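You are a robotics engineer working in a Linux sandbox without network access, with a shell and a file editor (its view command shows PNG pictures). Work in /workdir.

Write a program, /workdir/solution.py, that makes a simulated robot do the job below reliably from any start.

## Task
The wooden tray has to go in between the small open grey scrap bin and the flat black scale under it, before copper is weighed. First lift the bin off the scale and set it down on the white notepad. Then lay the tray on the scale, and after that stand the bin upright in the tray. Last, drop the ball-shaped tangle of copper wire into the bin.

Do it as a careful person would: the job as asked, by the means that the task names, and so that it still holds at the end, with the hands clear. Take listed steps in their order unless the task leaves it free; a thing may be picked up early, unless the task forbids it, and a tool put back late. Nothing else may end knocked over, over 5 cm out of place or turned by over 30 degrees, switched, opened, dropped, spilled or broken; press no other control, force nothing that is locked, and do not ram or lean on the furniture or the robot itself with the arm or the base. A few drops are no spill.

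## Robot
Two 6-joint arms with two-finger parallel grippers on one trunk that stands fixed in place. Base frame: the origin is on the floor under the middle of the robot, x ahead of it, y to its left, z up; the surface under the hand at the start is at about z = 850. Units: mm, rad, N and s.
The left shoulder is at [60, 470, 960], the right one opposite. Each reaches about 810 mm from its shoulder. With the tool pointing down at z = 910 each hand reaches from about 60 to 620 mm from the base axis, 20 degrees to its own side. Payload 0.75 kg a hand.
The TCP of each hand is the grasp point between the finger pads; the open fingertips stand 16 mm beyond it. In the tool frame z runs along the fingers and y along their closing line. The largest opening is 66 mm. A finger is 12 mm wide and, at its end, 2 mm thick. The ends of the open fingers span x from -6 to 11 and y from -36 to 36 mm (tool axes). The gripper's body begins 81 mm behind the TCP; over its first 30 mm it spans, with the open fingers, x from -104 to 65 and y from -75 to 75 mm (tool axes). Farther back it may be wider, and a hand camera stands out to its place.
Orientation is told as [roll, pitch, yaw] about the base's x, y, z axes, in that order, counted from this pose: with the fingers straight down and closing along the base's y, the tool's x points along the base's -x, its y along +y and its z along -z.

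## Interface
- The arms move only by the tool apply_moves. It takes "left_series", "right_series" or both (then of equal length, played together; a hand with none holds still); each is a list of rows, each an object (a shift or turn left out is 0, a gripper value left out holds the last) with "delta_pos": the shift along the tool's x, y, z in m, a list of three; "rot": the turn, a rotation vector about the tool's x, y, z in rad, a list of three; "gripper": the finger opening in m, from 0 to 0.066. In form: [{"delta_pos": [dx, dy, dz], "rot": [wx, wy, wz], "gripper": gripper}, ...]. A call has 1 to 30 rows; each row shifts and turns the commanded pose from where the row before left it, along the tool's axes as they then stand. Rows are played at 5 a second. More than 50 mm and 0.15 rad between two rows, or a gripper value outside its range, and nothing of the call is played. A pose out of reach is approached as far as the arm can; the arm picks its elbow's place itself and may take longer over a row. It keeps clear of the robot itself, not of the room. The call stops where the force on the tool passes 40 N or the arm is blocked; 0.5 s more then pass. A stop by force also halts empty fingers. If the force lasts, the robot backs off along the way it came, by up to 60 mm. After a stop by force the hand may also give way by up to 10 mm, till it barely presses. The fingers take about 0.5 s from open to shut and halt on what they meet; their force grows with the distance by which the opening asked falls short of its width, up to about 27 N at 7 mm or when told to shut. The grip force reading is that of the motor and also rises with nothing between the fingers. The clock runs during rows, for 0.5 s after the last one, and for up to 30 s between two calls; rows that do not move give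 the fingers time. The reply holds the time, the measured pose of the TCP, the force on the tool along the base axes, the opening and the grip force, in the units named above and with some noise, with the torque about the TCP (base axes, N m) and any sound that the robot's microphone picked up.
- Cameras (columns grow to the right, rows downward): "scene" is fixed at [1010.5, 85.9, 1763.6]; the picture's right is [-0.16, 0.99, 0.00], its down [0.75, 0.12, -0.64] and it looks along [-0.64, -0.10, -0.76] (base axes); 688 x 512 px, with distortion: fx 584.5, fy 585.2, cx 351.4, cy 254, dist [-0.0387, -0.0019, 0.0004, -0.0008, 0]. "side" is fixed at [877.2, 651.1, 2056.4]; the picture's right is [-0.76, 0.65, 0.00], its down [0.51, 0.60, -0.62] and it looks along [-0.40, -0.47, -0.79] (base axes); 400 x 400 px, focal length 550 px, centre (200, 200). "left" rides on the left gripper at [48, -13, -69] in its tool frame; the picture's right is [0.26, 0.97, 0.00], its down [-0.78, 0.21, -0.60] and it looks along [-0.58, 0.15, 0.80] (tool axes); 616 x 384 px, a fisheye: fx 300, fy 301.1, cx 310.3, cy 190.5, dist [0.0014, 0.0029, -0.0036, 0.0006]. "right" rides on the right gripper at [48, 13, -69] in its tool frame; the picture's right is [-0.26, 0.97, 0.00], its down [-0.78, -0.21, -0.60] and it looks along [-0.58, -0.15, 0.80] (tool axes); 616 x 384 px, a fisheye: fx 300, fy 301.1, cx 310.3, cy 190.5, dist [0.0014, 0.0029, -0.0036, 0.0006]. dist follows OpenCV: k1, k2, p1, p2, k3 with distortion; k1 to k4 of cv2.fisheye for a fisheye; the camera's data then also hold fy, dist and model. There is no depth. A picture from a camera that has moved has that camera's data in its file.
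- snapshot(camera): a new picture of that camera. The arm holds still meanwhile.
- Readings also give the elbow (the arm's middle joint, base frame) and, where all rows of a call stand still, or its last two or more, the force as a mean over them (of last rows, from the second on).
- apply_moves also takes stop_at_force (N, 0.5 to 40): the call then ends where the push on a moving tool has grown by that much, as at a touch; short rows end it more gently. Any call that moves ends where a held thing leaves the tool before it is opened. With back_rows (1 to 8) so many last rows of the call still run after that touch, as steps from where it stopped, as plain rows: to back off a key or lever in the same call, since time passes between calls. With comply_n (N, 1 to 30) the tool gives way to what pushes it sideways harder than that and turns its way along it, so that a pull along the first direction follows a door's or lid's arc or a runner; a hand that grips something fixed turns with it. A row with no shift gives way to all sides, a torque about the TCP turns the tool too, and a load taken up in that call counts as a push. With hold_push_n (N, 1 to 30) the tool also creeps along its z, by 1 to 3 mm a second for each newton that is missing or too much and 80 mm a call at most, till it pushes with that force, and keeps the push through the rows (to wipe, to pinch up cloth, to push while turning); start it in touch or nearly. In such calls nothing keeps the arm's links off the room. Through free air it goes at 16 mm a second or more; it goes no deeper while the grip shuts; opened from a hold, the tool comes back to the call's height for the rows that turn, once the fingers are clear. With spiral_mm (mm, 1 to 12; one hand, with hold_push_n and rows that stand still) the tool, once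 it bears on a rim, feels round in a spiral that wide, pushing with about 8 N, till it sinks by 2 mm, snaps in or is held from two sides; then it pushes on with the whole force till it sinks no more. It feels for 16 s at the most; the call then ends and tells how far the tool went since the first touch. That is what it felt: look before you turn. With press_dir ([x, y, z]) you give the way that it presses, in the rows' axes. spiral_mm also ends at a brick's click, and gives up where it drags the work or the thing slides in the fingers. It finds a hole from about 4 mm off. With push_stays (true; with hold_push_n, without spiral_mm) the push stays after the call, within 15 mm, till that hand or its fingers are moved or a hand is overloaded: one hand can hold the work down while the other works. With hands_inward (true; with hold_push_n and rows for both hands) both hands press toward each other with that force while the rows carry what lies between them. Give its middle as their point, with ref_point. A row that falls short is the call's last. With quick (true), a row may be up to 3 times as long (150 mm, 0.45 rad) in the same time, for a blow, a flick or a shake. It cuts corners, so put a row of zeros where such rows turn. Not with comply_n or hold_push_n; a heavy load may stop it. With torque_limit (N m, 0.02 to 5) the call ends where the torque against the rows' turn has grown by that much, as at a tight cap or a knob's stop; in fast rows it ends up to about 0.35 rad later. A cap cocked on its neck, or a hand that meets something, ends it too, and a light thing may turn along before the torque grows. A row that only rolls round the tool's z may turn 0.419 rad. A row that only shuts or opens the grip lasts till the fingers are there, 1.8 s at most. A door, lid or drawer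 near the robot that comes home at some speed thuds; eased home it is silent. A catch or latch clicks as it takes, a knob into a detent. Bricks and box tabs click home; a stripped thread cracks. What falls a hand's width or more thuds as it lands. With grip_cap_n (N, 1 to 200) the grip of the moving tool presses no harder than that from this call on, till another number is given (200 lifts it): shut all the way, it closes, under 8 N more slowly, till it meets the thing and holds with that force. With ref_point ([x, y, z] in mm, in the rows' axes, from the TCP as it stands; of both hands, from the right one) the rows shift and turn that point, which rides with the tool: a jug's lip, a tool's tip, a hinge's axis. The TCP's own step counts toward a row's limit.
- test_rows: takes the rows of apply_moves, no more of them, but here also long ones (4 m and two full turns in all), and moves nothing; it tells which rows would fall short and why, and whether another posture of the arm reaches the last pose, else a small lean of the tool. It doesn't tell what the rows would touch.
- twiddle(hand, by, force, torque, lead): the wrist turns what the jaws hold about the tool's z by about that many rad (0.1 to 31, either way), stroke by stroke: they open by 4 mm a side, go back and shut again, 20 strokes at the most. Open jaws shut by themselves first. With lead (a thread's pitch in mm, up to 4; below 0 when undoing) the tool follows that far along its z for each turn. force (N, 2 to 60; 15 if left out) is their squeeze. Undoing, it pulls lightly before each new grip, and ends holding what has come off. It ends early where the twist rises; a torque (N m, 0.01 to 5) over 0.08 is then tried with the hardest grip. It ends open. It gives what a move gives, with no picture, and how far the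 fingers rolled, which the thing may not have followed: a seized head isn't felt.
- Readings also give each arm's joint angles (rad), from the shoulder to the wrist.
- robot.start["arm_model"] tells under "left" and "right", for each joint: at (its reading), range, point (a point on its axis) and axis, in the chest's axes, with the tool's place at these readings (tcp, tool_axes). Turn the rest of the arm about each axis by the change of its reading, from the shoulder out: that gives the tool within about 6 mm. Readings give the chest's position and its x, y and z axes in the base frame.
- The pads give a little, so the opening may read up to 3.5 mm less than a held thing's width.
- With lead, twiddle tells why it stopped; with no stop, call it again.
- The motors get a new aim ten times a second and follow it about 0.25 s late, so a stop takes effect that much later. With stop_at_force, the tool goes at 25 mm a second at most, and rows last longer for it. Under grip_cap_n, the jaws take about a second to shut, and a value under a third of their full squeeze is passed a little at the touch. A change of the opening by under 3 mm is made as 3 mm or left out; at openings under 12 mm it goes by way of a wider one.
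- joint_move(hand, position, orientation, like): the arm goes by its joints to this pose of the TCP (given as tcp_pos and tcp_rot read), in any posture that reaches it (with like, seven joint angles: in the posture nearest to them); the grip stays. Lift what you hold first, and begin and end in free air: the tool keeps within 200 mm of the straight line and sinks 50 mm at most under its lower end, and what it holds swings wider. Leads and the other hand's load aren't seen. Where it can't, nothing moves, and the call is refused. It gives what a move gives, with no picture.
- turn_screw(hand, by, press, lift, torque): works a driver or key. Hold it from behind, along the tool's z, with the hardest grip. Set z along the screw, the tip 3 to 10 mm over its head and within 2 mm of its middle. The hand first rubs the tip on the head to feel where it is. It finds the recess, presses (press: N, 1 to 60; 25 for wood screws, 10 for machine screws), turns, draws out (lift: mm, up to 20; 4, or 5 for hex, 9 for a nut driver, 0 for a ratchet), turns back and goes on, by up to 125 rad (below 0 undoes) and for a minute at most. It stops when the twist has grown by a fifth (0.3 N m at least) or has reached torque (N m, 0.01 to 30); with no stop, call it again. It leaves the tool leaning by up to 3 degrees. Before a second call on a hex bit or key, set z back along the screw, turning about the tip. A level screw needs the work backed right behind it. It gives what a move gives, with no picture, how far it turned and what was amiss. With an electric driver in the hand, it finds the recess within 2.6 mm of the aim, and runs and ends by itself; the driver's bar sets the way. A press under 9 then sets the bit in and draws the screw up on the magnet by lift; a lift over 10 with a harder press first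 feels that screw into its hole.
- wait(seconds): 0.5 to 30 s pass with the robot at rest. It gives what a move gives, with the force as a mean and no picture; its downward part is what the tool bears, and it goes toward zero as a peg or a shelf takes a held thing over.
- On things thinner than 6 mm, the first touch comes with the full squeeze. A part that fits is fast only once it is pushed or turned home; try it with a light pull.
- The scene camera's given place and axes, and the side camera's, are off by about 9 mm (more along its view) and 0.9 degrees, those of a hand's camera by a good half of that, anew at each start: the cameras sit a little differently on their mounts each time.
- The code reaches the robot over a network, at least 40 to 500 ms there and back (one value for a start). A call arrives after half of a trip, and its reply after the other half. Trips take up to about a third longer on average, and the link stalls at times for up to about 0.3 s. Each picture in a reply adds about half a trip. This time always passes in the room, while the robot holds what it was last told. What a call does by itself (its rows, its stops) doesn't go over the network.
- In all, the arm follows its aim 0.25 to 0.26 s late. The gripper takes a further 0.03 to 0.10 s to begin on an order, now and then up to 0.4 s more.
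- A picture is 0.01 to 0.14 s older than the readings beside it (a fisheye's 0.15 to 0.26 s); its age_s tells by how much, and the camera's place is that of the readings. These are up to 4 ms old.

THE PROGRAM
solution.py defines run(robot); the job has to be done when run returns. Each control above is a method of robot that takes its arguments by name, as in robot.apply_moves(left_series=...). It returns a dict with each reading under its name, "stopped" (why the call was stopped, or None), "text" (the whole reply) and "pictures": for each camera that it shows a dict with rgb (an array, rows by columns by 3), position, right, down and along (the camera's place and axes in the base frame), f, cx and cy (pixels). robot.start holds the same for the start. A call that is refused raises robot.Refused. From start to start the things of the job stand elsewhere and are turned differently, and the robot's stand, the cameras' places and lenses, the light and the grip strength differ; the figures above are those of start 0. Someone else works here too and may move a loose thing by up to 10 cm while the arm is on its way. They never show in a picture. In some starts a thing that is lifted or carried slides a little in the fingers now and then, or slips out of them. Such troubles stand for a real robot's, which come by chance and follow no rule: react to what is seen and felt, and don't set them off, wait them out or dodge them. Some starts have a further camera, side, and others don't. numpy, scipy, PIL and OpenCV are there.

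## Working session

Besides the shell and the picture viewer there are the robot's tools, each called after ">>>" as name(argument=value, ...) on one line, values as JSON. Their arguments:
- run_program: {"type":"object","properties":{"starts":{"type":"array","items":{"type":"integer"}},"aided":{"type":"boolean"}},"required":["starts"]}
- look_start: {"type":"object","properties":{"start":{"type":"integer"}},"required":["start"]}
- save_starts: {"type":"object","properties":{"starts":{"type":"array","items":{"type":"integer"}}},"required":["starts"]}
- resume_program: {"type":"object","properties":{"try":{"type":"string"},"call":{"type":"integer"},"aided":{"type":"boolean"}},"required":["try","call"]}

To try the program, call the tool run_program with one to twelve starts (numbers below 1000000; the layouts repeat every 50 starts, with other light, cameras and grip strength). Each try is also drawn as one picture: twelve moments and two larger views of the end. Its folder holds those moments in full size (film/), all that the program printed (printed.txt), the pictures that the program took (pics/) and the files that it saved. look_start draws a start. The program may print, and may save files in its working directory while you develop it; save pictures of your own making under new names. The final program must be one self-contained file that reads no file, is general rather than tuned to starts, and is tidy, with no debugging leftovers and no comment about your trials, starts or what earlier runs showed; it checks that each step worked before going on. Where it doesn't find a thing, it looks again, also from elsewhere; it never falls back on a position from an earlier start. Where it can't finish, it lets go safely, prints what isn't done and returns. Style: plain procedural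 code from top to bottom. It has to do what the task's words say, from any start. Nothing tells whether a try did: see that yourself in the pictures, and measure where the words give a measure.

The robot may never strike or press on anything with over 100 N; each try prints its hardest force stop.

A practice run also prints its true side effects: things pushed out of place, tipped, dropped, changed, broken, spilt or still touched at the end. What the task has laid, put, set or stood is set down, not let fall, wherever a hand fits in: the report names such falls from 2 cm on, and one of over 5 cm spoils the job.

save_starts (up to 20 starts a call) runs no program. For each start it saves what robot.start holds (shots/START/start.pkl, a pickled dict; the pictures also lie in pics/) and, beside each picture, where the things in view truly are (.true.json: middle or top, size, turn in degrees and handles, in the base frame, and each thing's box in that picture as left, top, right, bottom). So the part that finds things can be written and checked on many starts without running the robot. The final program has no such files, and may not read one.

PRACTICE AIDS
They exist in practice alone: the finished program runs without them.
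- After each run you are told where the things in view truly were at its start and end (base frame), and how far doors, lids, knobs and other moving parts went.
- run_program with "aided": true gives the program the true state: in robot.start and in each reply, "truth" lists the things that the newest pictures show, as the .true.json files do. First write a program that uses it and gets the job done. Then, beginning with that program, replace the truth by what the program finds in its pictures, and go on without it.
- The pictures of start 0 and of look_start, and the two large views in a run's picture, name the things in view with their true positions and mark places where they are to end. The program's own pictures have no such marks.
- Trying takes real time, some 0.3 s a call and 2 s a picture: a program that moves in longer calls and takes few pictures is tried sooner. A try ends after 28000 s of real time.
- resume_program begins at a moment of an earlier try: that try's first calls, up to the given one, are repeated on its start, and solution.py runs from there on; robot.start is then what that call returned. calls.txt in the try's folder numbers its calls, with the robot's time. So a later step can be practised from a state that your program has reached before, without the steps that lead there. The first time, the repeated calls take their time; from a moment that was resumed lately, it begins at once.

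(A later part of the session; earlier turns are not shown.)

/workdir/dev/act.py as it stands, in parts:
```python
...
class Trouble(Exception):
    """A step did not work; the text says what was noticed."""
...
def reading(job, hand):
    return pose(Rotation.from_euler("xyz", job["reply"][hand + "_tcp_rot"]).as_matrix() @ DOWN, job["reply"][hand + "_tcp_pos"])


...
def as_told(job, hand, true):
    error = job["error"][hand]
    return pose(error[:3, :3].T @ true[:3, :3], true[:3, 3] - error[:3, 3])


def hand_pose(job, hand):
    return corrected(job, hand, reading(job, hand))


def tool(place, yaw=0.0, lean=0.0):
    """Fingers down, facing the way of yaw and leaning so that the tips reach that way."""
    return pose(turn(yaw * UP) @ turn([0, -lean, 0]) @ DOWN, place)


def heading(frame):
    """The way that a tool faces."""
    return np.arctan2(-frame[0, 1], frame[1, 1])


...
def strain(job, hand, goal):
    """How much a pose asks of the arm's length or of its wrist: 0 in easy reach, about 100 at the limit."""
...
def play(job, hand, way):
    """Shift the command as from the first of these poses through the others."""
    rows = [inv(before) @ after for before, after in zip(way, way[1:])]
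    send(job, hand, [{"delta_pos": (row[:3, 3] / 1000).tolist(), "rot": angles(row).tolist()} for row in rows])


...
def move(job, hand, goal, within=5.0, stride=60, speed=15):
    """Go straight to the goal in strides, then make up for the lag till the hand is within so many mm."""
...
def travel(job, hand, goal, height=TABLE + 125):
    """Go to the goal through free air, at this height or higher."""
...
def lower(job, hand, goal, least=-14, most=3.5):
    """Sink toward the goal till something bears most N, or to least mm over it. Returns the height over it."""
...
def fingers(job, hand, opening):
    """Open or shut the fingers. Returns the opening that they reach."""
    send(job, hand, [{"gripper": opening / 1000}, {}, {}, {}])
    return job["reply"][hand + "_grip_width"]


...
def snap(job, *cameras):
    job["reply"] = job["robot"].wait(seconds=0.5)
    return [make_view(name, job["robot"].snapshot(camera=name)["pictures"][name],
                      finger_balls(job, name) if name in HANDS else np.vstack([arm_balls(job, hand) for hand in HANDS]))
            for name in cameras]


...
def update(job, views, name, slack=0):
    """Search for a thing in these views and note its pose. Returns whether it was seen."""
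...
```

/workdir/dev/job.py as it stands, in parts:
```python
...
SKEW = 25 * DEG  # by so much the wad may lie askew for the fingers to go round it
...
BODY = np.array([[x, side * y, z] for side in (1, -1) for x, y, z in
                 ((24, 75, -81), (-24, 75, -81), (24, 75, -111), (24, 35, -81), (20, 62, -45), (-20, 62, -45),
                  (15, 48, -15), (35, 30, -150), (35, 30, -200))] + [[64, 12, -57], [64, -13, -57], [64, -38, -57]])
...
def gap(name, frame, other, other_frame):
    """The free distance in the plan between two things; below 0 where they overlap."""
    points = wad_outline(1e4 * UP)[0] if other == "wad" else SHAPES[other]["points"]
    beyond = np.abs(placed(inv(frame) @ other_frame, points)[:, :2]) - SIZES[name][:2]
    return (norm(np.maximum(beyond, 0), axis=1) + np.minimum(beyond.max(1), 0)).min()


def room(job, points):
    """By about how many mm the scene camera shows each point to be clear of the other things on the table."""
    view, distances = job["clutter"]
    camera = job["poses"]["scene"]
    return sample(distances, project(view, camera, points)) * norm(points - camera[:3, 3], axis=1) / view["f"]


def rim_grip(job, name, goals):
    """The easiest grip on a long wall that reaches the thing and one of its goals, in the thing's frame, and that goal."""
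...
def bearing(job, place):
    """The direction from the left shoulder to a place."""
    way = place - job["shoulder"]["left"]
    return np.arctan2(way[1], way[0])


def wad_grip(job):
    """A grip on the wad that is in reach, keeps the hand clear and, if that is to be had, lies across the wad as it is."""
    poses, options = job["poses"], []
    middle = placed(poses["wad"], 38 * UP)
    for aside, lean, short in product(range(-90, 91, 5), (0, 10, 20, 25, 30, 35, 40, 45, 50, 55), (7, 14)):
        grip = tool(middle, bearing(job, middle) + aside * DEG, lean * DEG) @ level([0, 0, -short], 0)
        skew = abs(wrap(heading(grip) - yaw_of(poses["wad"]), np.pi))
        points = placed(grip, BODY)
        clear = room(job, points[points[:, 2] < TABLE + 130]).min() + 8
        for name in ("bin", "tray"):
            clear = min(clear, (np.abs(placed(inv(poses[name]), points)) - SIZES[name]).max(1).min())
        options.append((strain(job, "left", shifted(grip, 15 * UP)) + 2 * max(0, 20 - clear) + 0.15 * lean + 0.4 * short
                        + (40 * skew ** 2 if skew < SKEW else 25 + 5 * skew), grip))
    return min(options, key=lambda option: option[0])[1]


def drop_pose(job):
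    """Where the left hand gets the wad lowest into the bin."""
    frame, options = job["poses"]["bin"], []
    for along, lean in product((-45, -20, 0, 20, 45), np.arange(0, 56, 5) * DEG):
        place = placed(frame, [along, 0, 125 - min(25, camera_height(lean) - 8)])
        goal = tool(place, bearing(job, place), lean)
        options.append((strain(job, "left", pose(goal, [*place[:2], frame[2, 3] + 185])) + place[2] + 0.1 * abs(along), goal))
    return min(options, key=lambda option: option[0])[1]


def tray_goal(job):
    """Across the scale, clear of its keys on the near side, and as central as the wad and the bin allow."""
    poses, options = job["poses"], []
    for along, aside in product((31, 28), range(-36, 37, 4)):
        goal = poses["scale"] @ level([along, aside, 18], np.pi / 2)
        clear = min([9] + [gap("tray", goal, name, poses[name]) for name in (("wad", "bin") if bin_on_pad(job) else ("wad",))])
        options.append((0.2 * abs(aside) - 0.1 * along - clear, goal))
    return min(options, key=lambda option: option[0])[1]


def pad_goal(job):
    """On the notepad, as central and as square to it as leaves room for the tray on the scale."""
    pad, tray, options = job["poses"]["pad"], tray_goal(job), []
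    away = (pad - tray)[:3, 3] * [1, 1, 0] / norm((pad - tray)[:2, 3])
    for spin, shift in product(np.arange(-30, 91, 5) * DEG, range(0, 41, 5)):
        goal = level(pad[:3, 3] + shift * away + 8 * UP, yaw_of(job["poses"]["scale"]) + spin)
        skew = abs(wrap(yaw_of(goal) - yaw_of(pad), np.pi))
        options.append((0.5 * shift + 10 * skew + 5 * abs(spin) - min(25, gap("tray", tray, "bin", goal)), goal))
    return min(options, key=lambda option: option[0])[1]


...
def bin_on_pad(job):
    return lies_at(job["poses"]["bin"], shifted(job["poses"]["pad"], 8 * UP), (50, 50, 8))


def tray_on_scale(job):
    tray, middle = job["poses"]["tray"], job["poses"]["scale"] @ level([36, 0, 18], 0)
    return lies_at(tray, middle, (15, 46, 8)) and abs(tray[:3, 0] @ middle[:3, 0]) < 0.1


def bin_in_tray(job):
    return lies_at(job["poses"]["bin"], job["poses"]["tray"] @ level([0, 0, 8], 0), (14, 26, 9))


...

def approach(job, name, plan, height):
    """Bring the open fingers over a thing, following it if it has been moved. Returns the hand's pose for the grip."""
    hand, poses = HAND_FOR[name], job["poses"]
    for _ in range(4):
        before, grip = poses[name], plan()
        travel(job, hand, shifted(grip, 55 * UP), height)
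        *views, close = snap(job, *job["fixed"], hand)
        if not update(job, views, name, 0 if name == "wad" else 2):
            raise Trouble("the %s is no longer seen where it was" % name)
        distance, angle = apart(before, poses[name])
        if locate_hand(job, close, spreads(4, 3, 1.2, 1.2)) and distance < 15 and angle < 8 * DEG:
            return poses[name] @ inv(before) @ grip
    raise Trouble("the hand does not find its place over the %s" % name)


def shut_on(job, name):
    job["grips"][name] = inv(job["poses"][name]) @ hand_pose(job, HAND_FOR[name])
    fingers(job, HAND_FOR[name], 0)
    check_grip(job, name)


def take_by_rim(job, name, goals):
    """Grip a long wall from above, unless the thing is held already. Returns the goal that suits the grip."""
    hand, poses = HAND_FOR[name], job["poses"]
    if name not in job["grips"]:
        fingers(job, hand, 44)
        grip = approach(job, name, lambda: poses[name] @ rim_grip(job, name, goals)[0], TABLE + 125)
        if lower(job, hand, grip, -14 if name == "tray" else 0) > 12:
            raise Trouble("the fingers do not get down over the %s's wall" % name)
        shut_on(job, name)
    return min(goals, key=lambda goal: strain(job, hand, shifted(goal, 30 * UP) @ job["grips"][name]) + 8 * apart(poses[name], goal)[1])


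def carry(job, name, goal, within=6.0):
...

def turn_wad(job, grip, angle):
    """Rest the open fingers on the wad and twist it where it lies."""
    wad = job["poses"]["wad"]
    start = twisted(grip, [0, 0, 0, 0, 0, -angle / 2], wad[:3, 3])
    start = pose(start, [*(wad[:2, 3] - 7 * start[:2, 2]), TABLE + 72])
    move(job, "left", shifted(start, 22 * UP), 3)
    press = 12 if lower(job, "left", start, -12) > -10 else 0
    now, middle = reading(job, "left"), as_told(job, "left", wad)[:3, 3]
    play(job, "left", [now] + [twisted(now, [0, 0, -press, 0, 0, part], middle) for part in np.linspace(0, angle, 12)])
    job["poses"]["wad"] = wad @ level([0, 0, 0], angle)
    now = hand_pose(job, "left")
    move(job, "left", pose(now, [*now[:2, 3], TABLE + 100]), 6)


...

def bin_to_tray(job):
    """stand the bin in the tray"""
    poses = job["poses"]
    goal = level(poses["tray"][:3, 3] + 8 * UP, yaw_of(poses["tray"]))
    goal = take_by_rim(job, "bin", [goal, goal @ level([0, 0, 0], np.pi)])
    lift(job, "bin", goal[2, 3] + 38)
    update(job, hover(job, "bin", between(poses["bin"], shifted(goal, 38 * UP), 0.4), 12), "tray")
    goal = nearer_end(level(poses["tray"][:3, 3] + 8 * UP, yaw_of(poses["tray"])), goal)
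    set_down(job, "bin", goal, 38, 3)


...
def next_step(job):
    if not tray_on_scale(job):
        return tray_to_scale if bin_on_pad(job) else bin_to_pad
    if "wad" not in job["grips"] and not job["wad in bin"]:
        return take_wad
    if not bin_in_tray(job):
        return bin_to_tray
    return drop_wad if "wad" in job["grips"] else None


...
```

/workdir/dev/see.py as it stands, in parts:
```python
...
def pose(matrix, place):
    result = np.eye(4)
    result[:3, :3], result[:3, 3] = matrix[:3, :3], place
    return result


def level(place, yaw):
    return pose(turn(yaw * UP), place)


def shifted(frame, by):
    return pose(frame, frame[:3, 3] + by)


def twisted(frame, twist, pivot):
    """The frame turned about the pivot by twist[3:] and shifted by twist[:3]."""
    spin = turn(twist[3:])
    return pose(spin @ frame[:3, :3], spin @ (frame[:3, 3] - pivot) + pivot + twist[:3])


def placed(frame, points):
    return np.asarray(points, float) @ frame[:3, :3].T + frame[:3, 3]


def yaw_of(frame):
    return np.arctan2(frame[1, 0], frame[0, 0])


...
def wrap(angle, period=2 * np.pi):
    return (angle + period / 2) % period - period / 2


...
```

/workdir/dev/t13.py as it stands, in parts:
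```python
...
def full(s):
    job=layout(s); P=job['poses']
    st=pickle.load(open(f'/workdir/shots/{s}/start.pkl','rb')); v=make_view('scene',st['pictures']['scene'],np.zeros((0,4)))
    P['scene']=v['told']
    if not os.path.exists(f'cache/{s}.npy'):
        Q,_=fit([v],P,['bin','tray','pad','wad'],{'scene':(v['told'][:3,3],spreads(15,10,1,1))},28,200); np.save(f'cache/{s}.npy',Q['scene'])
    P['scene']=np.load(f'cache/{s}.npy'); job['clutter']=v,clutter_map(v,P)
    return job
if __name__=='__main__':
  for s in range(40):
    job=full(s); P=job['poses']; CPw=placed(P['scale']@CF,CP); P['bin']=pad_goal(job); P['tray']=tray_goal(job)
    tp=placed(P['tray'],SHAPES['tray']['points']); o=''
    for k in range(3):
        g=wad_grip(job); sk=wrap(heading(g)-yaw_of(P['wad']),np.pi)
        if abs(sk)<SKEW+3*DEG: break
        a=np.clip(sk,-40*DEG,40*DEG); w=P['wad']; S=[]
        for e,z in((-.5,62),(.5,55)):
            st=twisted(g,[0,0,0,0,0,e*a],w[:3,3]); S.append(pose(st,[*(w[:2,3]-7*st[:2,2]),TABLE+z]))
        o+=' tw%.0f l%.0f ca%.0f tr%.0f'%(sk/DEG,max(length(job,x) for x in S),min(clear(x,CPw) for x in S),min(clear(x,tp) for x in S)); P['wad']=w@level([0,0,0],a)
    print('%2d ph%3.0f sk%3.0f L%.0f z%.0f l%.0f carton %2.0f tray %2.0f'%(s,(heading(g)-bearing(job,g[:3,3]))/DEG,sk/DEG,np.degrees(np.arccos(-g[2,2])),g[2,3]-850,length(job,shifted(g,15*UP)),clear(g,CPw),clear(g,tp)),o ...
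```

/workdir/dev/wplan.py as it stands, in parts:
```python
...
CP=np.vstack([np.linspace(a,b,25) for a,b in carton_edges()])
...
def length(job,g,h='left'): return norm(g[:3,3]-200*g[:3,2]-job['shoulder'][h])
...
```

View /workdir/dev/a.jpg

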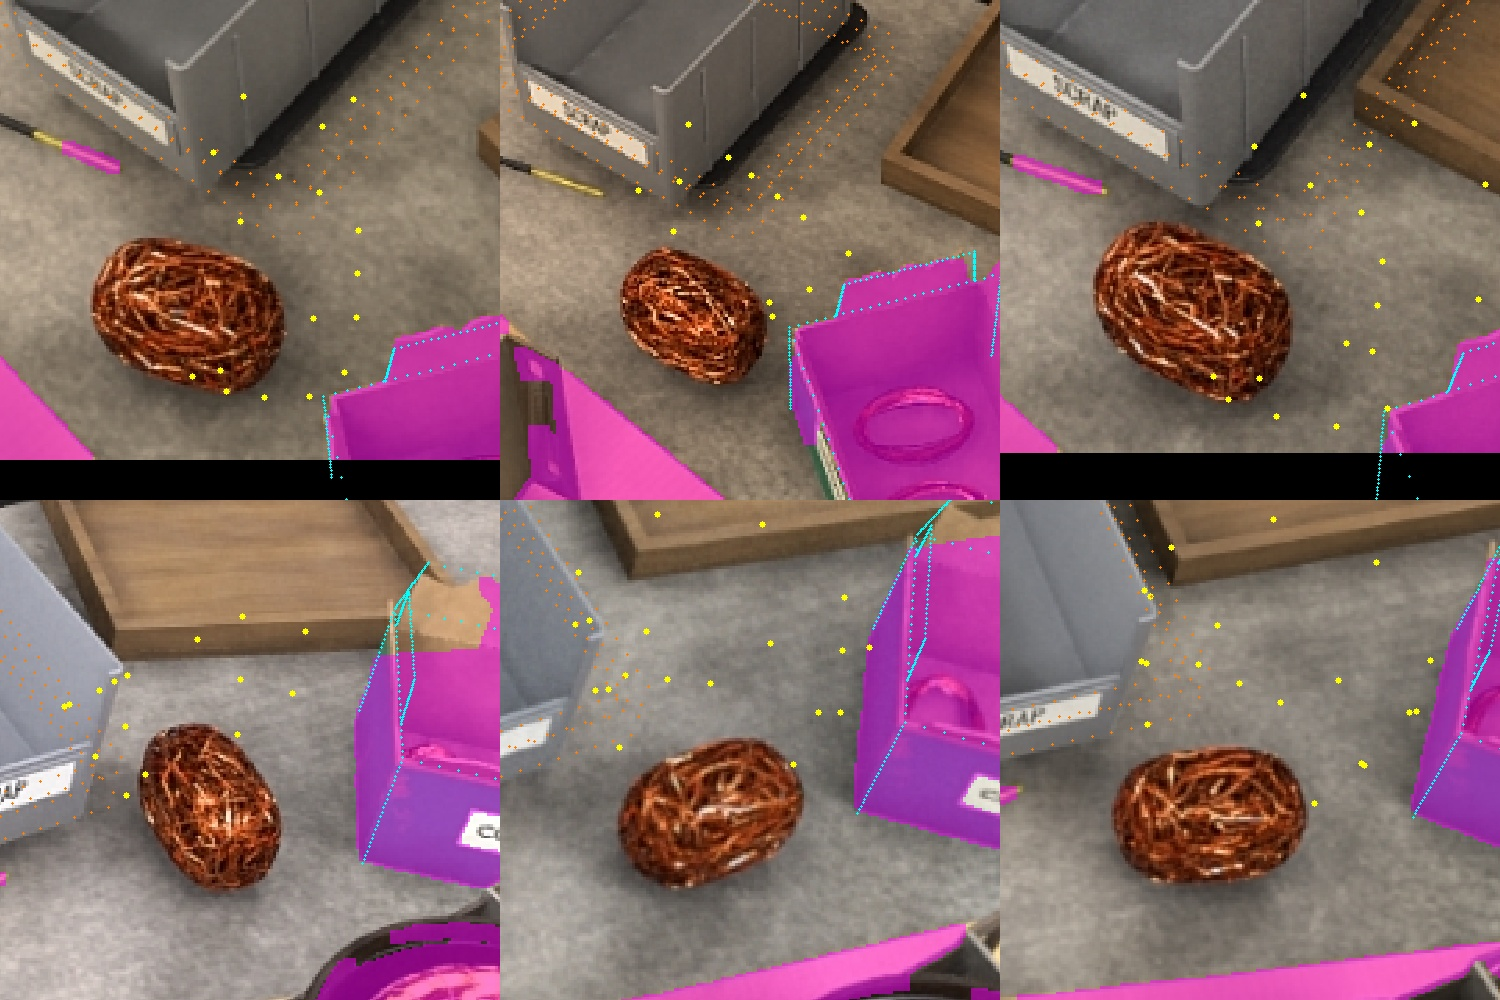

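```bash
cd /workdir/dev; python3 - <<'E'
s=open('job.py').read()
old=s[s.index('def wad_grip('):s.index('def drop_pose(')]
s=s.replace(old,'''def awkwardness(job, poses, frame):
    """How hard a low pose is for the left hand, by its reach and by how near it comes to what stands about."""
    points = placed(frame, BODY)
    clear = room(job, points[points[:, 2] < TABLE + 130]).min() + 4
    cost = strain(job, "left", shifted(frame, 15 * UP)) + max(0, 18 - clear) + max(0, 6 - clear)
    for name in ("bin", "tray"):
        clear = (np.abs(placed(inv(poses[name]), points)) - SIZES[name]).max(1).min()
        cost += max(0, 18 - clear) + 2 * max(0, 8 - clear)
    return cost


def wad_skew(job, grip):
    return wrap(heading(grip) - yaw_of(job["poses"]["wad"]), np.pi)


def wad_grip(job):
    """A grip on the wad that is handy with the tray on the scale and, if that is to be had, fits the wad as it lies."""
    poses, options = dict(job["poses"]), []
    if not tray_on_scale(job):
        poses["tray"] = tray_goal(job)
    middle = placed(poses["wad"], 38 * UP)
    for aside, lean, short in product(range(-90, 91, 5), (0, 10, 20, 25, 30, 35, 40, 45, 50, 55), (7, 14)):
        grip = tool(middle, bearing(job, middle) + aside * DEG, lean * DEG) @ level([0, 0, -short], 0)
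        skew = abs(wad_skew(job, grip))
        options.append((awkwardness(job, poses, grip) + 0.15 * lean + 0.4 * short
                        + (20 * skew ** 2 if skew < SKEW else 14 + 3 * skew), grip))
    return min(options, key=lambda option: option[0])[1]


def twist_pose(job, angle):
    """Where the fingertips come to rest on the wad to twist it by this angle."""
    poses, options = job["poses"], []
    top = placed(poses["wad"], 70 * UP)
    for aside, lean in product(range(-60, 61, 5), range(20, 61, 5)):
        start = tool(top - 7 * tool(top, 0, lean * DEG)[0, 2] * level(top, bearing(job, top))[:3, 0], bearing(job, top) + aside * DEG, lean * DEG)
        across = np.sign(angle) * wad_skew(job, start) % np.pi
        options.append((max(awkwardness(job, poses, frame) for frame in (start, twisted(start, [0, 0, 0, 0, 0, angle], top)))
                        + 0.15 * lean + 100 * max(0, 38 * DEG - across, across - 110 * DEG), start))
    return min(options, key=lambda option: option[0])[1]


''')
old=s[s.index('def tray_goal('):s.index('def pad_goal(')]
s=s.replace(old,'''def tray_goal(job):
    """Across the scale, clear of its keys on the near side, and as central as the wad, the way to it and the bin allow."""
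    poses, options = job["poses"], []
    way_in = level(poses["wad"][:3, 3], bearing(job, poses["wad"][:3, 3])) @ level([-55, 0, 0], 0)
    for along, aside in product((31, 28), range(-36, 37, 4)):
        goal = poses["scale"] @ level([along, aside, 18], np.pi / 2)
        clear = min([9] + [gap("tray", goal, name, poses[name]) for name in (("wad", "bin") if bin_on_pad(job) else ("wad",))])
        options.append((0.2 * abs(aside) + 0.4 * max(0, abs(aside) - 20) - 0.1 * along - 1.5 * clear
                        - 0.4 * min(20, gap("tray", goal, "wad", way_in)), goal))
    return min(options, key=lambda option: option[0])[1]


''')
old=s[s.index('def turn_wad('):s.index('def bin_to_tray(')]
s=s.replace(old,'''def turn_wad(job):
    """turn the wad so that the fingers fit round it"""
    poses = job["poses"]
    fingers(job, "left", 66)
    for _ in range(3):
        skew = wad_skew(job, wad_grip(job))
        if abs(skew) < SKEW:
            return
        angle = np.sign(skew) * 32 * DEG
        start = approach(job, "wad", lambda: twist_pose(job, angle), 32)
        move(job, "left", shifted(start, 24 * UP), 3)
        press = 12 if lower(job, "left", start, -6) > -4 else 4
        now, middle = reading(job, "left"), as_told(job, "left", poses["wad"])[:3, 3]
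        play(job, "left", [now] + [twisted(now, [0, 0, -press, 0, 0, part], middle) for part in np.linspace(0, angle, 12)])
        poses["wad"] = poses["wad"] @ level([0, 0, 0], angle)
        now = hand_pose(job, "left")
        move(job, "left", pose(now, [*now[:2, 3], TABLE + 102]), 6)
        if not update(job, snap(job, *job["fixed"]), "wad"):
            raise Trouble("the wad is not seen after the twist")


def take_wad(job):
    """pick up the wad"""
    fingers(job, "left", 66)
    grip = approach(job, "wad", lambda: wad_grip(job))
    if abs(wad_skew(job, grip)) > SKEW + 8 * DEG:
        raise Trouble("the wad lies across the fingers")
    move(job, "left", shifted(grip, 50 * UP), 3)
    if lower(job, "left", grip, 0, 8) > 12:
        raise Trouble("the fingers do not get down round the wad")
    shut_on(job, "wad")
    carry(job, "wad", shifted(job["poses"]["wad"], 22 * UP), 8)
    if not bin_in_tray(job):
        now = hand_pose(job, "left")
        carry(job, "wad", pose(now, [*job["free place"], now[2, 3]]) @ inv(job["grips"]["wad"]), 10)


''')
s=s.replace('def approach(job, name, plan, height):','def approach(job, name, plan, above=55):').replace('travel(job, hand, shifted(grip, 55 * UP), height)','travel(job, hand, shifted(grip, above * UP), TABLE + (200 if bin_in_tray(job) else 125))').replace('rim_grip(job, name, goals)[0], TABLE + 125)','rim_grip(job, name, goals)[0])')
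s=s.replace('''    if not tray_on_scale(job):
        return tray_to_scale if bin_on_pad(job) else bin_to_pad
    if "wad" not in job["grips"] and not job["wad in bin"]:
        return take_wad
''','''    if not tray_on_scale(job) and not bin_on_pad(job):
        return bin_to_pad
    lying = "wad" not in job["grips"] and not job["wad in bin"]
    if lying and abs(wad_skew(job, wad_grip(job))) > SKEW + 3 * DEG:
        return turn_wad
    if not tray_on_scale(job):
        return tray_to_scale
    if lying:
        return take_wad
''')
open('job.py','w').write(s)
s=open('t13.py').read()
s=s[:s.index("  for s in range(40)")]+'''  for s in range(40):
    job=full(s); P=job['poses']; CPw=placed(P['scale']@CF,CP); P['bin']=pad_goal(job); o=''
    tp=placed(P['tray'],SHAPES['tray']['points'])
    for k in range(3):
        sk=wad_skew(job,wad_grip(job))
        if abs(sk)<SKEW+(3*DEG if k==0 else 0): break
        a=np.sign(sk)*32*DEG; w=P['wad']; st=twist_pose(job,a); S=[st,twisted(st,[0,0,0,0,0,a],w[:3,3])]
        o+=' | tw%.0f sk%.0f L%.0f l%.0f ca%.0f tr%.0f'%(sk/DEG,wad_skew(job,st)/DEG,np.degrees(np.arccos(-st[2,2])),max(length(job,x) for x in S),min(clear(x,CPw) for x in S),min(clear(x,tp) for x in S)); P['wad']=w@level([0,0,0],a)
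    P['tray']=tray_goal(job); tp=placed(P['tray'],SHAPES['tray']['points']); g=wad_grip(job)
    print('%2d as%3.0f bin%3.0f gap%3.0f/%3.0f ph%3.0f sk%3.0f L%.0f z%.0f l%.0f carton %2.0f tray %2.0f'%(s,(P['tray']-P['scale'])[1,3],norm((P['bin']-P['pad'])[:2,3]),gap('tray',P['tray'],'bin',P['bin']),gap('tray',P['tray'],'wad',P['wad']),(heading(g)-bearing(job,g[:3,3]))/DEG,wad_skew(job,g)/DEG,np.degrees(np.arccos(-g[2,2])),g[2,3]-850,length(job,shifted(g,15*UP)),clear(g,CPw),clear(g,tp)),o)
'''
open('t13.py','w').write(s)
E
python3 t13.py
```

```text
 0 as-16 bin  0 gap 52/ 42 ph -5 sk 23 L50 z47 l532 carton 13 tray 10  | tw60 sk55 L60 l540 ca14 tr51
 1 as -4 bin  0 gap 45/ 17 ph 15 sk  4 L50 z47 l538 carton 29 tray  9  | tw68 sk58 L60 l559 ca18 tr29 | tw36 sk31 L60 l570 ca24 tr29
 2 as -8 bin  5 gap 26/ 10 ph 25 sk-20 L30 z50 l542 carton 33 tray 19 
 3 as-20 bin  0 gap 35/ 10 ph-10 sk -8 L35 z44 l527 carton 25 tray 25  | tw-40 sk-35 L45 l531 ca-0 tr34
 4 as  0 bin  0 gap 33/ 34 ph 10 sk  1 L45 z48 l536 carton 10 tray 14  | tw65 sk65 L60 l558 ca13 tr34 | tw33 sk38 L60 l571 ca21 tr34
 5 as-24 bin  5 gap 26/ 11 ph 10 sk-16 L25 z51 l530 carton 39 tray 33 
 6 as -4 bin  0 gap 64/ 19 ph 15 sk-20 L45 z48 l530 carton 22 tray 10 
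 7 as-28 bin  0 gap 35/  8 ph  5 sk -2 L35 z44 l523 carton 47 tray 28  | tw-44 sk-39 L40 l533 ca12 tr43
 8 as-16 bin 40 gap 24/ 30 ph -5 sk  6 L40 z43 l534 carton 21 tray 14  | tw38 sk43 L55 l527 ca29 tr83
 9 as  0 bin  0 gap 35/ 21 ph -5 sk 17 L40 z49 l578 carton 62 tray  3  | tw54 sk39 L60 l540 ca46 tr61
10 as-28 bin  0 gap 52/ 10 ph 10 sk-11 L30 z50 l529 carton 40 tray 29 
11 as-16 bin  0 gap 32/ 11 ph  5 sk-17 L55 z46 l494 carton 28 tray 12 
12 as-24 bin  0 gap 33/ 10 ph 30 sk-10 L35 z49 l529 carton 53 tray 11 
13 as  0 bin  0 gap 26/ 18 ph -5 sk 15 L50 z42 l521 carton 25 tray  6  | tw47 sk47 L60 l524 ca26 tr47
14 as-12 bin  0 gap 32/ 19 ph 10 sk -5 L50 z47 l537 carton 25 tray  9  | tw-37 sk-27 L40 l580 ca4 tr109
15 as-20 bin  0 gap 46/ 24 ph  5 sk 14 L40 z43 l523 carton 32 tray 14  | tw78 sk73 L50 l526 ca28 tr49 | tw46 sk41 L50 l526 ca28 tr49
16 as-20 bin  0 gap 31/ 32 ph  0 sk  6 L50 z47 l551 carton 30 tray  9  | tw70 sk60 L60 l551 ca17 tr50 | tw38 sk38 L60 l568 ca31 tr50
17 as  0 bin  0 gap 55/ 40 ph-25 sk  6 L55 z46 l562 carton 12 tray  5  | tw38 sk48 L60 l548 ca30 tr114
18 as-24 bin  0 gap 29/  9 ph 10 sk-16 L50 z42 l530 carton 45 tray  5 
19 as-24 bin  0 gap 85/  9 ph 10 sk-16 L50 z42 l530 carton 45 tray  5 
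20 as -4 bin  0 gap 27/ 23 ph  5 sk -2 L55 z46 l509 carton 27 tray  4  | tw62 sk62 L60 l550 ca27 tr78 | tw30 sk35 L60 l561 ca34 tr79
21 as  0 bin  0 gap 65/ 12 ph 15 sk-18 L30 z50 l541 carton 20 tray 21 
22 as  0 bin  0 gap 83/ 23 ph 15 sk-16 L40 z43 l530 carton  7 tray 14 
23 as-16 bin 15 gap 24/  9 ph 20 sk-19 L30 z44 l538 carton 33 tray 16 
24 as-24 bin  0 gap 33/  8 ph 30 sk  1 L30 z44 l544 carton 53 tray 13 
25 as  0 bin  0 gap 29/ 45 ph -5 sk 24 L35 z44 l548 carton -0 tray 19  | tw76 sk71 L55 l545 ca21 tr82
26 as-12 bin  0 gap 29/ 21 ph  0 sk  9 L55 z46 l526 carton 36 tray  4  | tw73 sk68 L60 l548 ca30 tr34 | tw41 sk36 L60 l548 ca30 tr34
27 as-16 bin  0 gap 25/ 22 ph  5 sk  3 L50 z42 l524 carton 28 tray  5 
28 as-24 bin  0 gap 70/  9 ph 15 sk-17 L45 z43 l528 carton 41 tray  9 
29 as-20 bin  0 gap 43/ 24 ph -5 sk 18 L40 z43 l535 carton 36 tray 13  | tw50 sk40 L50 l516 ca22 tr66
30 as-20 bin 15 gap 25/ 29 ph-15 sk 22 L55 z46 l533 carton 22 tray  4  | tw64 sk59 L60 l539 ca32 tr69
31 as-12 bin  0 gap 45/ 10 ph-25 sk  5 L25 z44 l568 carton  2 tray 40  | tw67 sk72 L55 l522 ca41 tr50
32 as-20 bin 20 gap 25/ 40 ph  0 sk 22 L50 z47 l541 carton 24 tray 10  | tw86 sk76 L60 l541 ca12 tr44 | tw54 sk44 L60 l541 ca12 tr44
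33 as-16 bin  0 gap 41/ 16 ph 15 sk  5 L45 z43 l521 carton 34 tray  9 
34 as-20 bin  0 gap110/ 32 ph-10 sk 23 L50 z47 l540 carton 24 tray 10  | tw60 sk55 L60 l537 ca25 tr61
35 as-12 bin  0 gap 40/ 10 ph 20 sk-25 L55 z46 l529 carton 43 tray  5 
36 as-16 bin  0 gap 62/  9 ph 10 sk -4 L30 z50 l547 carton 33 tray 29 
37 as-16 bin  5 gap 28/ 17 ph  5 sk  4 L55 z46 l536 carton 32 tray  9  | tw68 sk63 L60 l566 ca25 tr17 | tw36 sk36 L60 l576 ca31 tr17
38 as -4 bin  0 gap 26/ 29 ph 10 sk 13 L50 z47 l515 carton 18 tray  9  | tw45 sk40 L60 l540 ca15 tr40
39 as -8 bin  0 gap 36/ 31 ph  5 sk  5 L40 z43 l526 carton 18 tray 14  | tw69 sk69 L55 l528 ca22 tr51 | tw37 sk37 L55 l528 ca22 tr51
```

```bash
cd /workdir/dev; python3 - <<'E'
s=open('job.py').read()
old=s[s.index('def wad_grip('):s.index('def drop_pose(')]
s=s.replace(old,'''def wad_grip(job, skew=SKEW):
    """The handiest grip on the wad with the tray on the scale, at most so skew to the wad. Returns its cost and its pose."""
    poses, options = dict(job["poses"]), []
    if not tray_on_scale(job):
        poses["tray"] = tray_goal(job)
    middle = placed(poses["wad"], 38 * UP)
    for aside, lean, short in product(range(-90, 91, 5), (0, 10, 20, 25, 30, 35, 40, 45, 50, 55), (7, 14)):
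        grip = tool(middle, bearing(job, middle) + aside * DEG, lean * DEG) @ level([0, 0, -short], 0)
        askew = abs(wad_skew(job, grip))
        if askew <= skew:
            options.append((awkwardness(job, poses, grip) + 0.15 * lean + 0.4 * short + 20 * min(askew, SKEW) ** 2, grip))
    return min(options, key=lambda option: option[0])


def twist_pose(job, angle):
    """Where the fingertips best come to rest on the wad to twist it by this angle. Returns the cost and the pose."""
    poses, options = job["poses"], []
    top = placed(poses["wad"], 70 * UP)
    for aside, lean in product(range(-60, 61, 5), range(20, 61, 5)):
        start = level(top, bearing(job, top) + aside * DEG) @ tool([-7 * np.sin(lean * DEG), 0, 0], 0, lean * DEG)
        across = np.sign(angle) * wad_skew(job, start) % np.pi
        options.append((max(awkwardness(job, poses, frame) for frame in (start, twisted(start, [0, 0, 0, 0, 0, angle], top)))
                        + 0.15 * lean + 100 * max(0, 38 * DEG - across, across - 110 * DEG), start))
    return min(options, key=lambda option: option[0])


def twist_angle(job):
    """By how much to twist the wad next so that it is handier to grip; 0 if that is not worth it."""
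    cost, grip = wad_grip(job, np.pi)
    angle = np.sign(wad_skew(job, grip)) * 32 * DEG
    return angle if wad_grip(job)[0] > cost + 0.4 * twist_pose(job, angle)[0] + 3 else 0


''')
s=s.replace("TABLE + 130]).min() + 4","TABLE + 130]).min()")
s=s.replace('''    for _ in range(3):
        skew = wad_skew(job, wad_grip(job))
        if abs(skew) < SKEW:
            return
        angle = np.sign(skew) * 32 * DEG
        start = approach(job, "wad", lambda: twist_pose(job, angle), 32)
''','''    for _ in range(3):
        angle = twist_angle(job)
        if not angle:
            return
        start = approach(job, "wad", lambda: twist_pose(job, angle)[1], 32)
''')
s=s.replace('''lambda: wad_grip(job))
    if abs(wad_skew(job, grip)) > SKEW + 8 * DEG:
        raise Trouble("the wad lies across the fingers")
''','''lambda: wad_grip(job)[1])
''')
s=s.replace("if lying and abs(wad_skew(job, wad_grip(job))) > SKEW + 3 * DEG:","if lying and twist_angle(job):")
open('job.py','w').write(s)
s=open('t13.py').read()
s=s.replace("""        sk=wad_skew(job,wad_grip(job))
        if abs(sk)<SKEW+(3*DEG if k==0 else 0): break
        a=np.sign(sk)*32*DEG; w=P['wad']; st=twist_pose(job,a);""","""        a=sk=twist_angle(job)
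        if not a: break
        w=P['wad']; st=twist_pose(job,a)[1];""").replace("g=wad_grip(job)\n","g=wad_grip(job)[1]; o+=' AGAIN'*bool(twist_angle(job))\n")
open('t13.py','w').write(s)
E
python3 t13.py
```

```text
 0 as-16 bin  0 gap 52/ 42 ph -5 sk 23 L45 z48 l547 carton 13 tray 16  | tw32 sk60 L60 l549 ca21 tr49
 1 as -4 bin  0 gap 45/ 17 ph 15 sk  4 L50 z47 l538 carton 29 tray  9  | tw32 sk58 L60 l559 ca18 tr29 | tw32 sk31 L60 l571 ca25 tr29
 2 as -8 bin  5 gap 26/ 10 ph 30 sk-15 L35 z49 l533 carton 41 tray 11 
 3 as-28 bin  0 gap 28/  9 ph  5 sk-25 L35 z49 l522 carton 40 tray 25 
 4 as  0 bin  0 gap 33/ 34 ph 15 sk  6 L50 z47 l526 carton 17 tray  5  | tw32 sk65 L60 l559 ca14 tr34 | tw32 sk38 L60 l572 ca22 tr34
 5 as-24 bin  5 gap 26/ 11 ph 10 sk-16 L25 z51 l530 carton 39 tray 33 
 6 as -4 bin  0 gap 64/ 19 ph 15 sk-20 L50 z47 l516 carton 25 tray  8 
 7 as-28 bin  0 gap 35/  8 ph  5 sk -2 L35 z44 l523 carton 47 tray 28  | tw-32 sk-39 L40 l533 ca12 tr43
 8 as-16 bin 40 gap 24/ 30 ph -5 sk  6 L40 z43 l534 carton 21 tray 14  | tw32 sk43 L55 l527 ca29 tr83
 9 as  0 bin  0 gap 35/ 21 ph -5 sk 17 L40 z49 l578 carton 62 tray  3  | tw32 sk39 L60 l539 ca44 tr61
10 as-28 bin  0 gap 52/ 10 ph 10 sk-11 L30 z50 l529 carton 40 tray 29 
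11 as-16 bin  0 gap 32/ 11 ph 30 sk  8 L55 z42 l528 carton 57 tray  1 
12 as-24 bin  0 gap 33/ 10 ph 30 sk-10 L35 z49 l529 carton 53 tray 11 
13 as  0 bin  0 gap 26/ 18 ph -5 sk 15 L50 z42 l521 carton 25 tray  6  | tw32 sk47 L60 l524 ca25 tr47
14 as-12 bin  0 gap 32/ 19 ph 15 sk  0 L50 z47 l541 carton 32 tray  9  | tw-32 sk-32 L45 l563 ca-0 tr101
15 as-20 bin  0 gap 46/ 24 ph  5 sk 14 L40 z43 l523 carton 32 tray 14  | tw32 sk73 L50 l526 ca28 tr49 | tw32 sk41 L50 l526 ca28 tr49
16 as-20 bin  0 gap 31/ 32 ph  0 sk  6 L45 z48 l566 carton 30 tray 14  | tw32 sk65 L60 l559 ca23 tr50 | tw32 sk38 L60 l568 ca31 tr50
17 as  0 bin  0 gap 55/ 40 ph-25 sk  6 L55 z46 l562 carton 12 tray  5  | tw32 sk48 L60 l547 ca28 tr114
18 as-24 bin  0 gap 29/  9 ph 10 sk-16 L50 z42 l530 carton 45 tray  5 
19 as-24 bin  0 gap 85/  9 ph 10 sk-16 L50 z42 l530 carton 45 tray  5 
20 as -4 bin  0 gap 27/ 23 ph  5 sk -2 L55 z46 l509 carton 27 tray  4  | tw32 sk62 L60 l550 ca28 tr78 | tw32 sk35 L60 l562 ca35 tr79
21 as  0 bin  0 gap 65/ 12 ph 20 sk-13 L30 z50 l544 carton 24 tray 19 
22 as  0 bin  0 gap 83/ 23 ph 15 sk-16 L40 z43 l530 carton  7 tray 14 
23 as-16 bin 15 gap 24/  9 ph 20 sk-19 L30 z44 l538 carton 33 tray 16 
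24 as-24 bin  0 gap 33/  8 ph 30 sk  1 L30 z44 l544 carton 53 tray 13 
25 as  0 bin  0 gap 29/ 33 ph 20 sk 17 L35 z49 l553 carton 23 tray 10  | tw32 sk71 L55 l546 ca22 tr82 | tw32 sk39 L55 l546 ca22 tr82
26 as-12 bin  0 gap 29/ 21 ph  0 sk  9 L55 z46 l526 carton 36 tray  4  | tw32 sk68 L60 l547 ca30 tr34 | tw32 sk36 L60 l547 ca30 tr34
27 as-16 bin  0 gap 25/ 22 ph  5 sk  3 L50 z42 l524 carton 28 tray  5 
28 as-24 bin  0 gap 70/  9 ph 15 sk-17 L45 z43 l528 carton 41 tray  9 
29 as-20 bin  0 gap 43/ 24 ph -5 sk 18 L40 z43 l535 carton 36 tray 13  | tw32 sk45 L50 l521 ca29 tr67
30 as-20 bin 15 gap 25/ 19 ph -5 sk -0 L55 z46 l526 carton 41 tray  3  | tw32 sk59 L60 l538 ca31 tr69 | tw32 sk37 L60 l556 ca49 tr65
31 as-12 bin  0 gap 45/ 10 ph-25 sk  5 L25 z44 l568 carton  2 tray 40  | tw32 sk77 L60 l529 ca50 tr42
32 as-20 bin 20 gap 25/ 26 ph  5 sk-25 L50 z47 l542 carton 30 tray  9  | tw-32 sk-69 L60 l545 ca16 tr45 | tw-32 sk-37 L60 l545 ca16 tr45
33 as-16 bin  0 gap 41/ 16 ph 15 sk  5 L45 z43 l521 carton 34 tray  9 
34 as-20 bin  0 gap110/ 32 ph-10 sk 23 L50 z47 l540 carton 24 tray 10  | tw32 sk60 L60 l545 ca33 tr60
35 as-12 bin  0 gap 40/ 10 ph 20 sk-25 L55 z46 l529 carton 43 tray  5 
36 as-16 bin  0 gap 62/  9 ph 15 sk  1 L30 z50 l549 carton 37 tray 29 
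37 as-16 bin  5 gap 28/ 17 ph  5 sk  4 L55 z46 l536 carton 32 tray  9  | tw32 sk63 L60 l566 ca25 tr17 | tw32 sk36 L60 l577 ca32 tr17
38 as -4 bin  0 gap 26/ 29 ph 10 sk 13 L50 z47 l515 carton 18 tray  9  | tw32 sk40 L60 l541 ca15 tr40
39 as -8 bin  0 gap 36/ 31 ph  5 sk  5 L40 z43 l526 carton 18 tray 14  | tw32 sk69 L55 l528 ca22 tr51 | tw32 sk37 L55 l528 ca22 tr51
```

```bash
cd /workdir; ls dev; wc -l dev/see.py dev/act.py dev/job.py; cat dev/main_stub.py; cat dev/stub.py; cat dev/dbg.py
```

```text
__pycache__
a.jpg
act.py
act_v1.py
b.jpg
cache
cal.pkl
cams.pkl
carton.py
col.py
common.py
dbg.py
dims.py
dims2.py
fing.py
fing2.py
hand.pkl
hand.py
jf.py
jf2.py
jf3.py
jf4.py
job.py
job_v1.py
lay.py
m0.jpg
m1.jpg
m2.jpg
m3.jpg
main_stub.py
mot.py
mounts.pkl
mounts2.pkl
see.py
show.py
stub.py
sumlog.py
t1.py
t10.py
t11.py
t12.py
t13.py
t14.py
t2.py
t3.py
t4.py
t5.py
t6.py
t7.py
t8.py
t9.py
tst.py
tw.py
v1.py
vis0.py
wadx.py
wplan.py
  383 dev/see.py
  262 dev/act.py
  475 dev/job.py
 1120 total
import sys; sys.path.insert(0,'/workdir/dev')
from stub import *
from job import *
def run(robot):
    job=begin(dbg.Spy(robot))
    work(job)
    dbg.save(job)
import sys; sys.path.insert(0,'/workdir/dev')
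import dbg, act, job as J
NAMES='snap update locate_hand calibrate_fixed calibrate_mount calibrate_hand see_held lower fingers travel hover take_by_rim set_down bin_to_pad tray_to_scale take_wad turn_wad bin_to_tray drop_wad put_down look_again wad_in_bin'.split()
dbg.hook(vars(act),NAMES)
for n in NAMES:
    if hasattr(act,n): setattr(J,n,getattr(act,n))
dbg.hook(vars(J),[n for n in NAMES if not hasattr(act,n)])

_step=act.step
def step(job,hand,goal,speed=20):
    dbg.D['goal']=act.as_told(job,hand,goal); _step(job,hand,goal,speed)
act.step=J.step=step
"""development hooks: log calls, compare with truth, keep views"""
import pickle, sys, time, numpy as np
from see import *
np.set_printoptions(precision=1,suppress=True,linewidth=200)
D=dict(truth={},n=0,looks=[])
def log(*a):
    with open('dbg.txt','a') as f: print(*a,file=f)
def tp(t,n):
    off=dict(bin=-90,tray=0,pad=90,scale=90,wad=90)[n]; return np.array(t['centre']),t['yaw']+off,t['tilt']
NM={'parts bin':'bin','wooden tray':'tray','notepad':'pad','kitchen scale':'scale','tangled copper wad':'wad'}
MID=dict(bin=62.8,tray=15,pad=4,scale=9,wad=36)
def compare(job,names=None):
    T=D['truth']; o=''
    if 'G' not in D and all(n in T and n in job['poses'] for n in('bin','tray','pad')):
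        A=np.array([placed(job['poses'][n],MID[n]*UP) for n in('bin','tray','pad')]); B=np.array([T[n]['centre'] for n in('bin','tray','pad')],float); a,b=A-A.mean(0),B-B.mean(0)
        R=turn(np.arctan2(np.cross(a,b)[:,2].sum(),(a*b)[:,:2].sum())*UP); D['G']=pose(R,B.mean(0)-R@A.mean(0))
    for n in names or job['poses']:
        if n not in MID or n not in job['poses']: continue
        F=job['poses'][n]; o+=f' | {n} {placed(F,MID[n]*UP)} y{yaw_of(F)/DEG:.1f} t{tilt_of(F)/DEG:.1f}'
        if n in T and 'G' in D:
            c,y,t=tp(T[n],n); F=D['G']@F; o+=f' (e {placed(F,MID[n]*UP)-c} {wrap(yaw_of(F)/DEG-y,180):.0f} T{t})'
    return o
class Spy:
    def __init__(s,r): s.r=r; s.start=r.start; s.Refused=r.Refused; s.job=None
    def __getattr__(s,k):
        def call(**kw):
            r=getattr(s.r,k)(**kw); D['n']+=1
            for t in r.get('truth',[]) if k=='snapshot' else []:
                if t['name'] in NM and 'centre' in t: D['truth'][NM[t['name']]]=t
            if k=='apply_moves' and s.job:
                h=[x for x in kw if x.endswith('_series')][0][:-7]; rows=kw[h+'_series']
                from act import reading,pressure
                a=reading(s.job,h); a0=a[:3,3].copy()
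                for w in rows: a=a@pose(turn(w.get('rot',[0,0,0])),1000*np.array(w.get('delta_pos',[0,0,0])))
                extra=[l for l in r['text'].split('\n') if l.split(':')[0] not in r and not l.startswith('stops so far')]
                log(f"  #{D['n']} t{r['t']} {h[0]} n{len(rows)} {np.array(r[h+'_tcp_pos'])} {np.degrees(r[h+'_tcp_rot'])} cmd {a[:3,3]-a0} miss {r[h+'_tcp_pos']-D.pop('goal',a)[:3,3]} p{pressure(dict(s.job,reply=r),h):.1f} g{r[h+'_grip_width']}/{r[h+'_finger_force']:.0f} F{np.round(r[h+'_force']).astype(int)}",*extra)
            return r
        return call
def hook(G,names):
    for nm in names:
        if nm not in G: continue
        def mk(nm,f):
            def w(job,*a,**k):
                if isinstance(job['robot'],Spy): job['robot'].job=job
                args=[x if isinstance(x,(str,int,float)) else x['name'] if isinstance(x,dict) and 'name' in x else x[:3,3] if getattr(x,'shape',0)==(4,4) else '.' for x in a]
                if nm not in('update','locate_hand','snap','calibrate_mount'): log('>',nm,*args)
                before={n:p.copy() for n,p in job.get('poses',{}).items()}; eb=dict(job['error'])
                try: r=f(job,*a,**k)
                except Exception as e: log('!',nm,repr(e)[:300]); raise
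                if nm=='snap':
                    D['looks'].append(dict(n=D['n'],views=[{k:x for k,x in v.items() if k not in('log','copper')} for v in r],truth=dict(D['truth']),job={k:(dict(x) if isinstance(x,dict) else x) for k,x in job.items() if k!='robot'}))
                    D['looks'][-1]['job']['reply'].pop('pictures',None); pickle.dump(D['looks'][-1],open('look%03d.pkl'%D['n'],'wb')); log('  snap',D['n'],*a)
                elif nm=='locate_hand':
                    h=a[0]['name']; e=job['error'][h]; log('< hand',h,r,e[:3,3],angles(e)/DEG)
                elif nm in('update','calibrate_fixed','see_held','look_close'):
                    log('<',nm,r if not isinstance(r,np.ndarray) else '',compare(job,[x for x in a if isinstance(x,str) and x in MID] or None))
                elif isinstance(r,(bool,float,np.floating,np.bool_)): log('<',nm,r)
                return r
            return w
        G[nm]=mk(nm,G[nm])
def save(job):
    pickle.dump((D['n'],D.get('G'),{k:v for k,v in job.items() if k not in('robot','reply')}),open('job.pkl','wb'))
def resume(robot,folder):
    D['n'],G,job=pickle.load(open('/workdir/runs/%s/job.pkl'%folder,'rb'))
    if G is not None: D['G']=G
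    job['robot']=Spy(robot); job['robot'].job=job; job['reply']=robot.start
    return job
```

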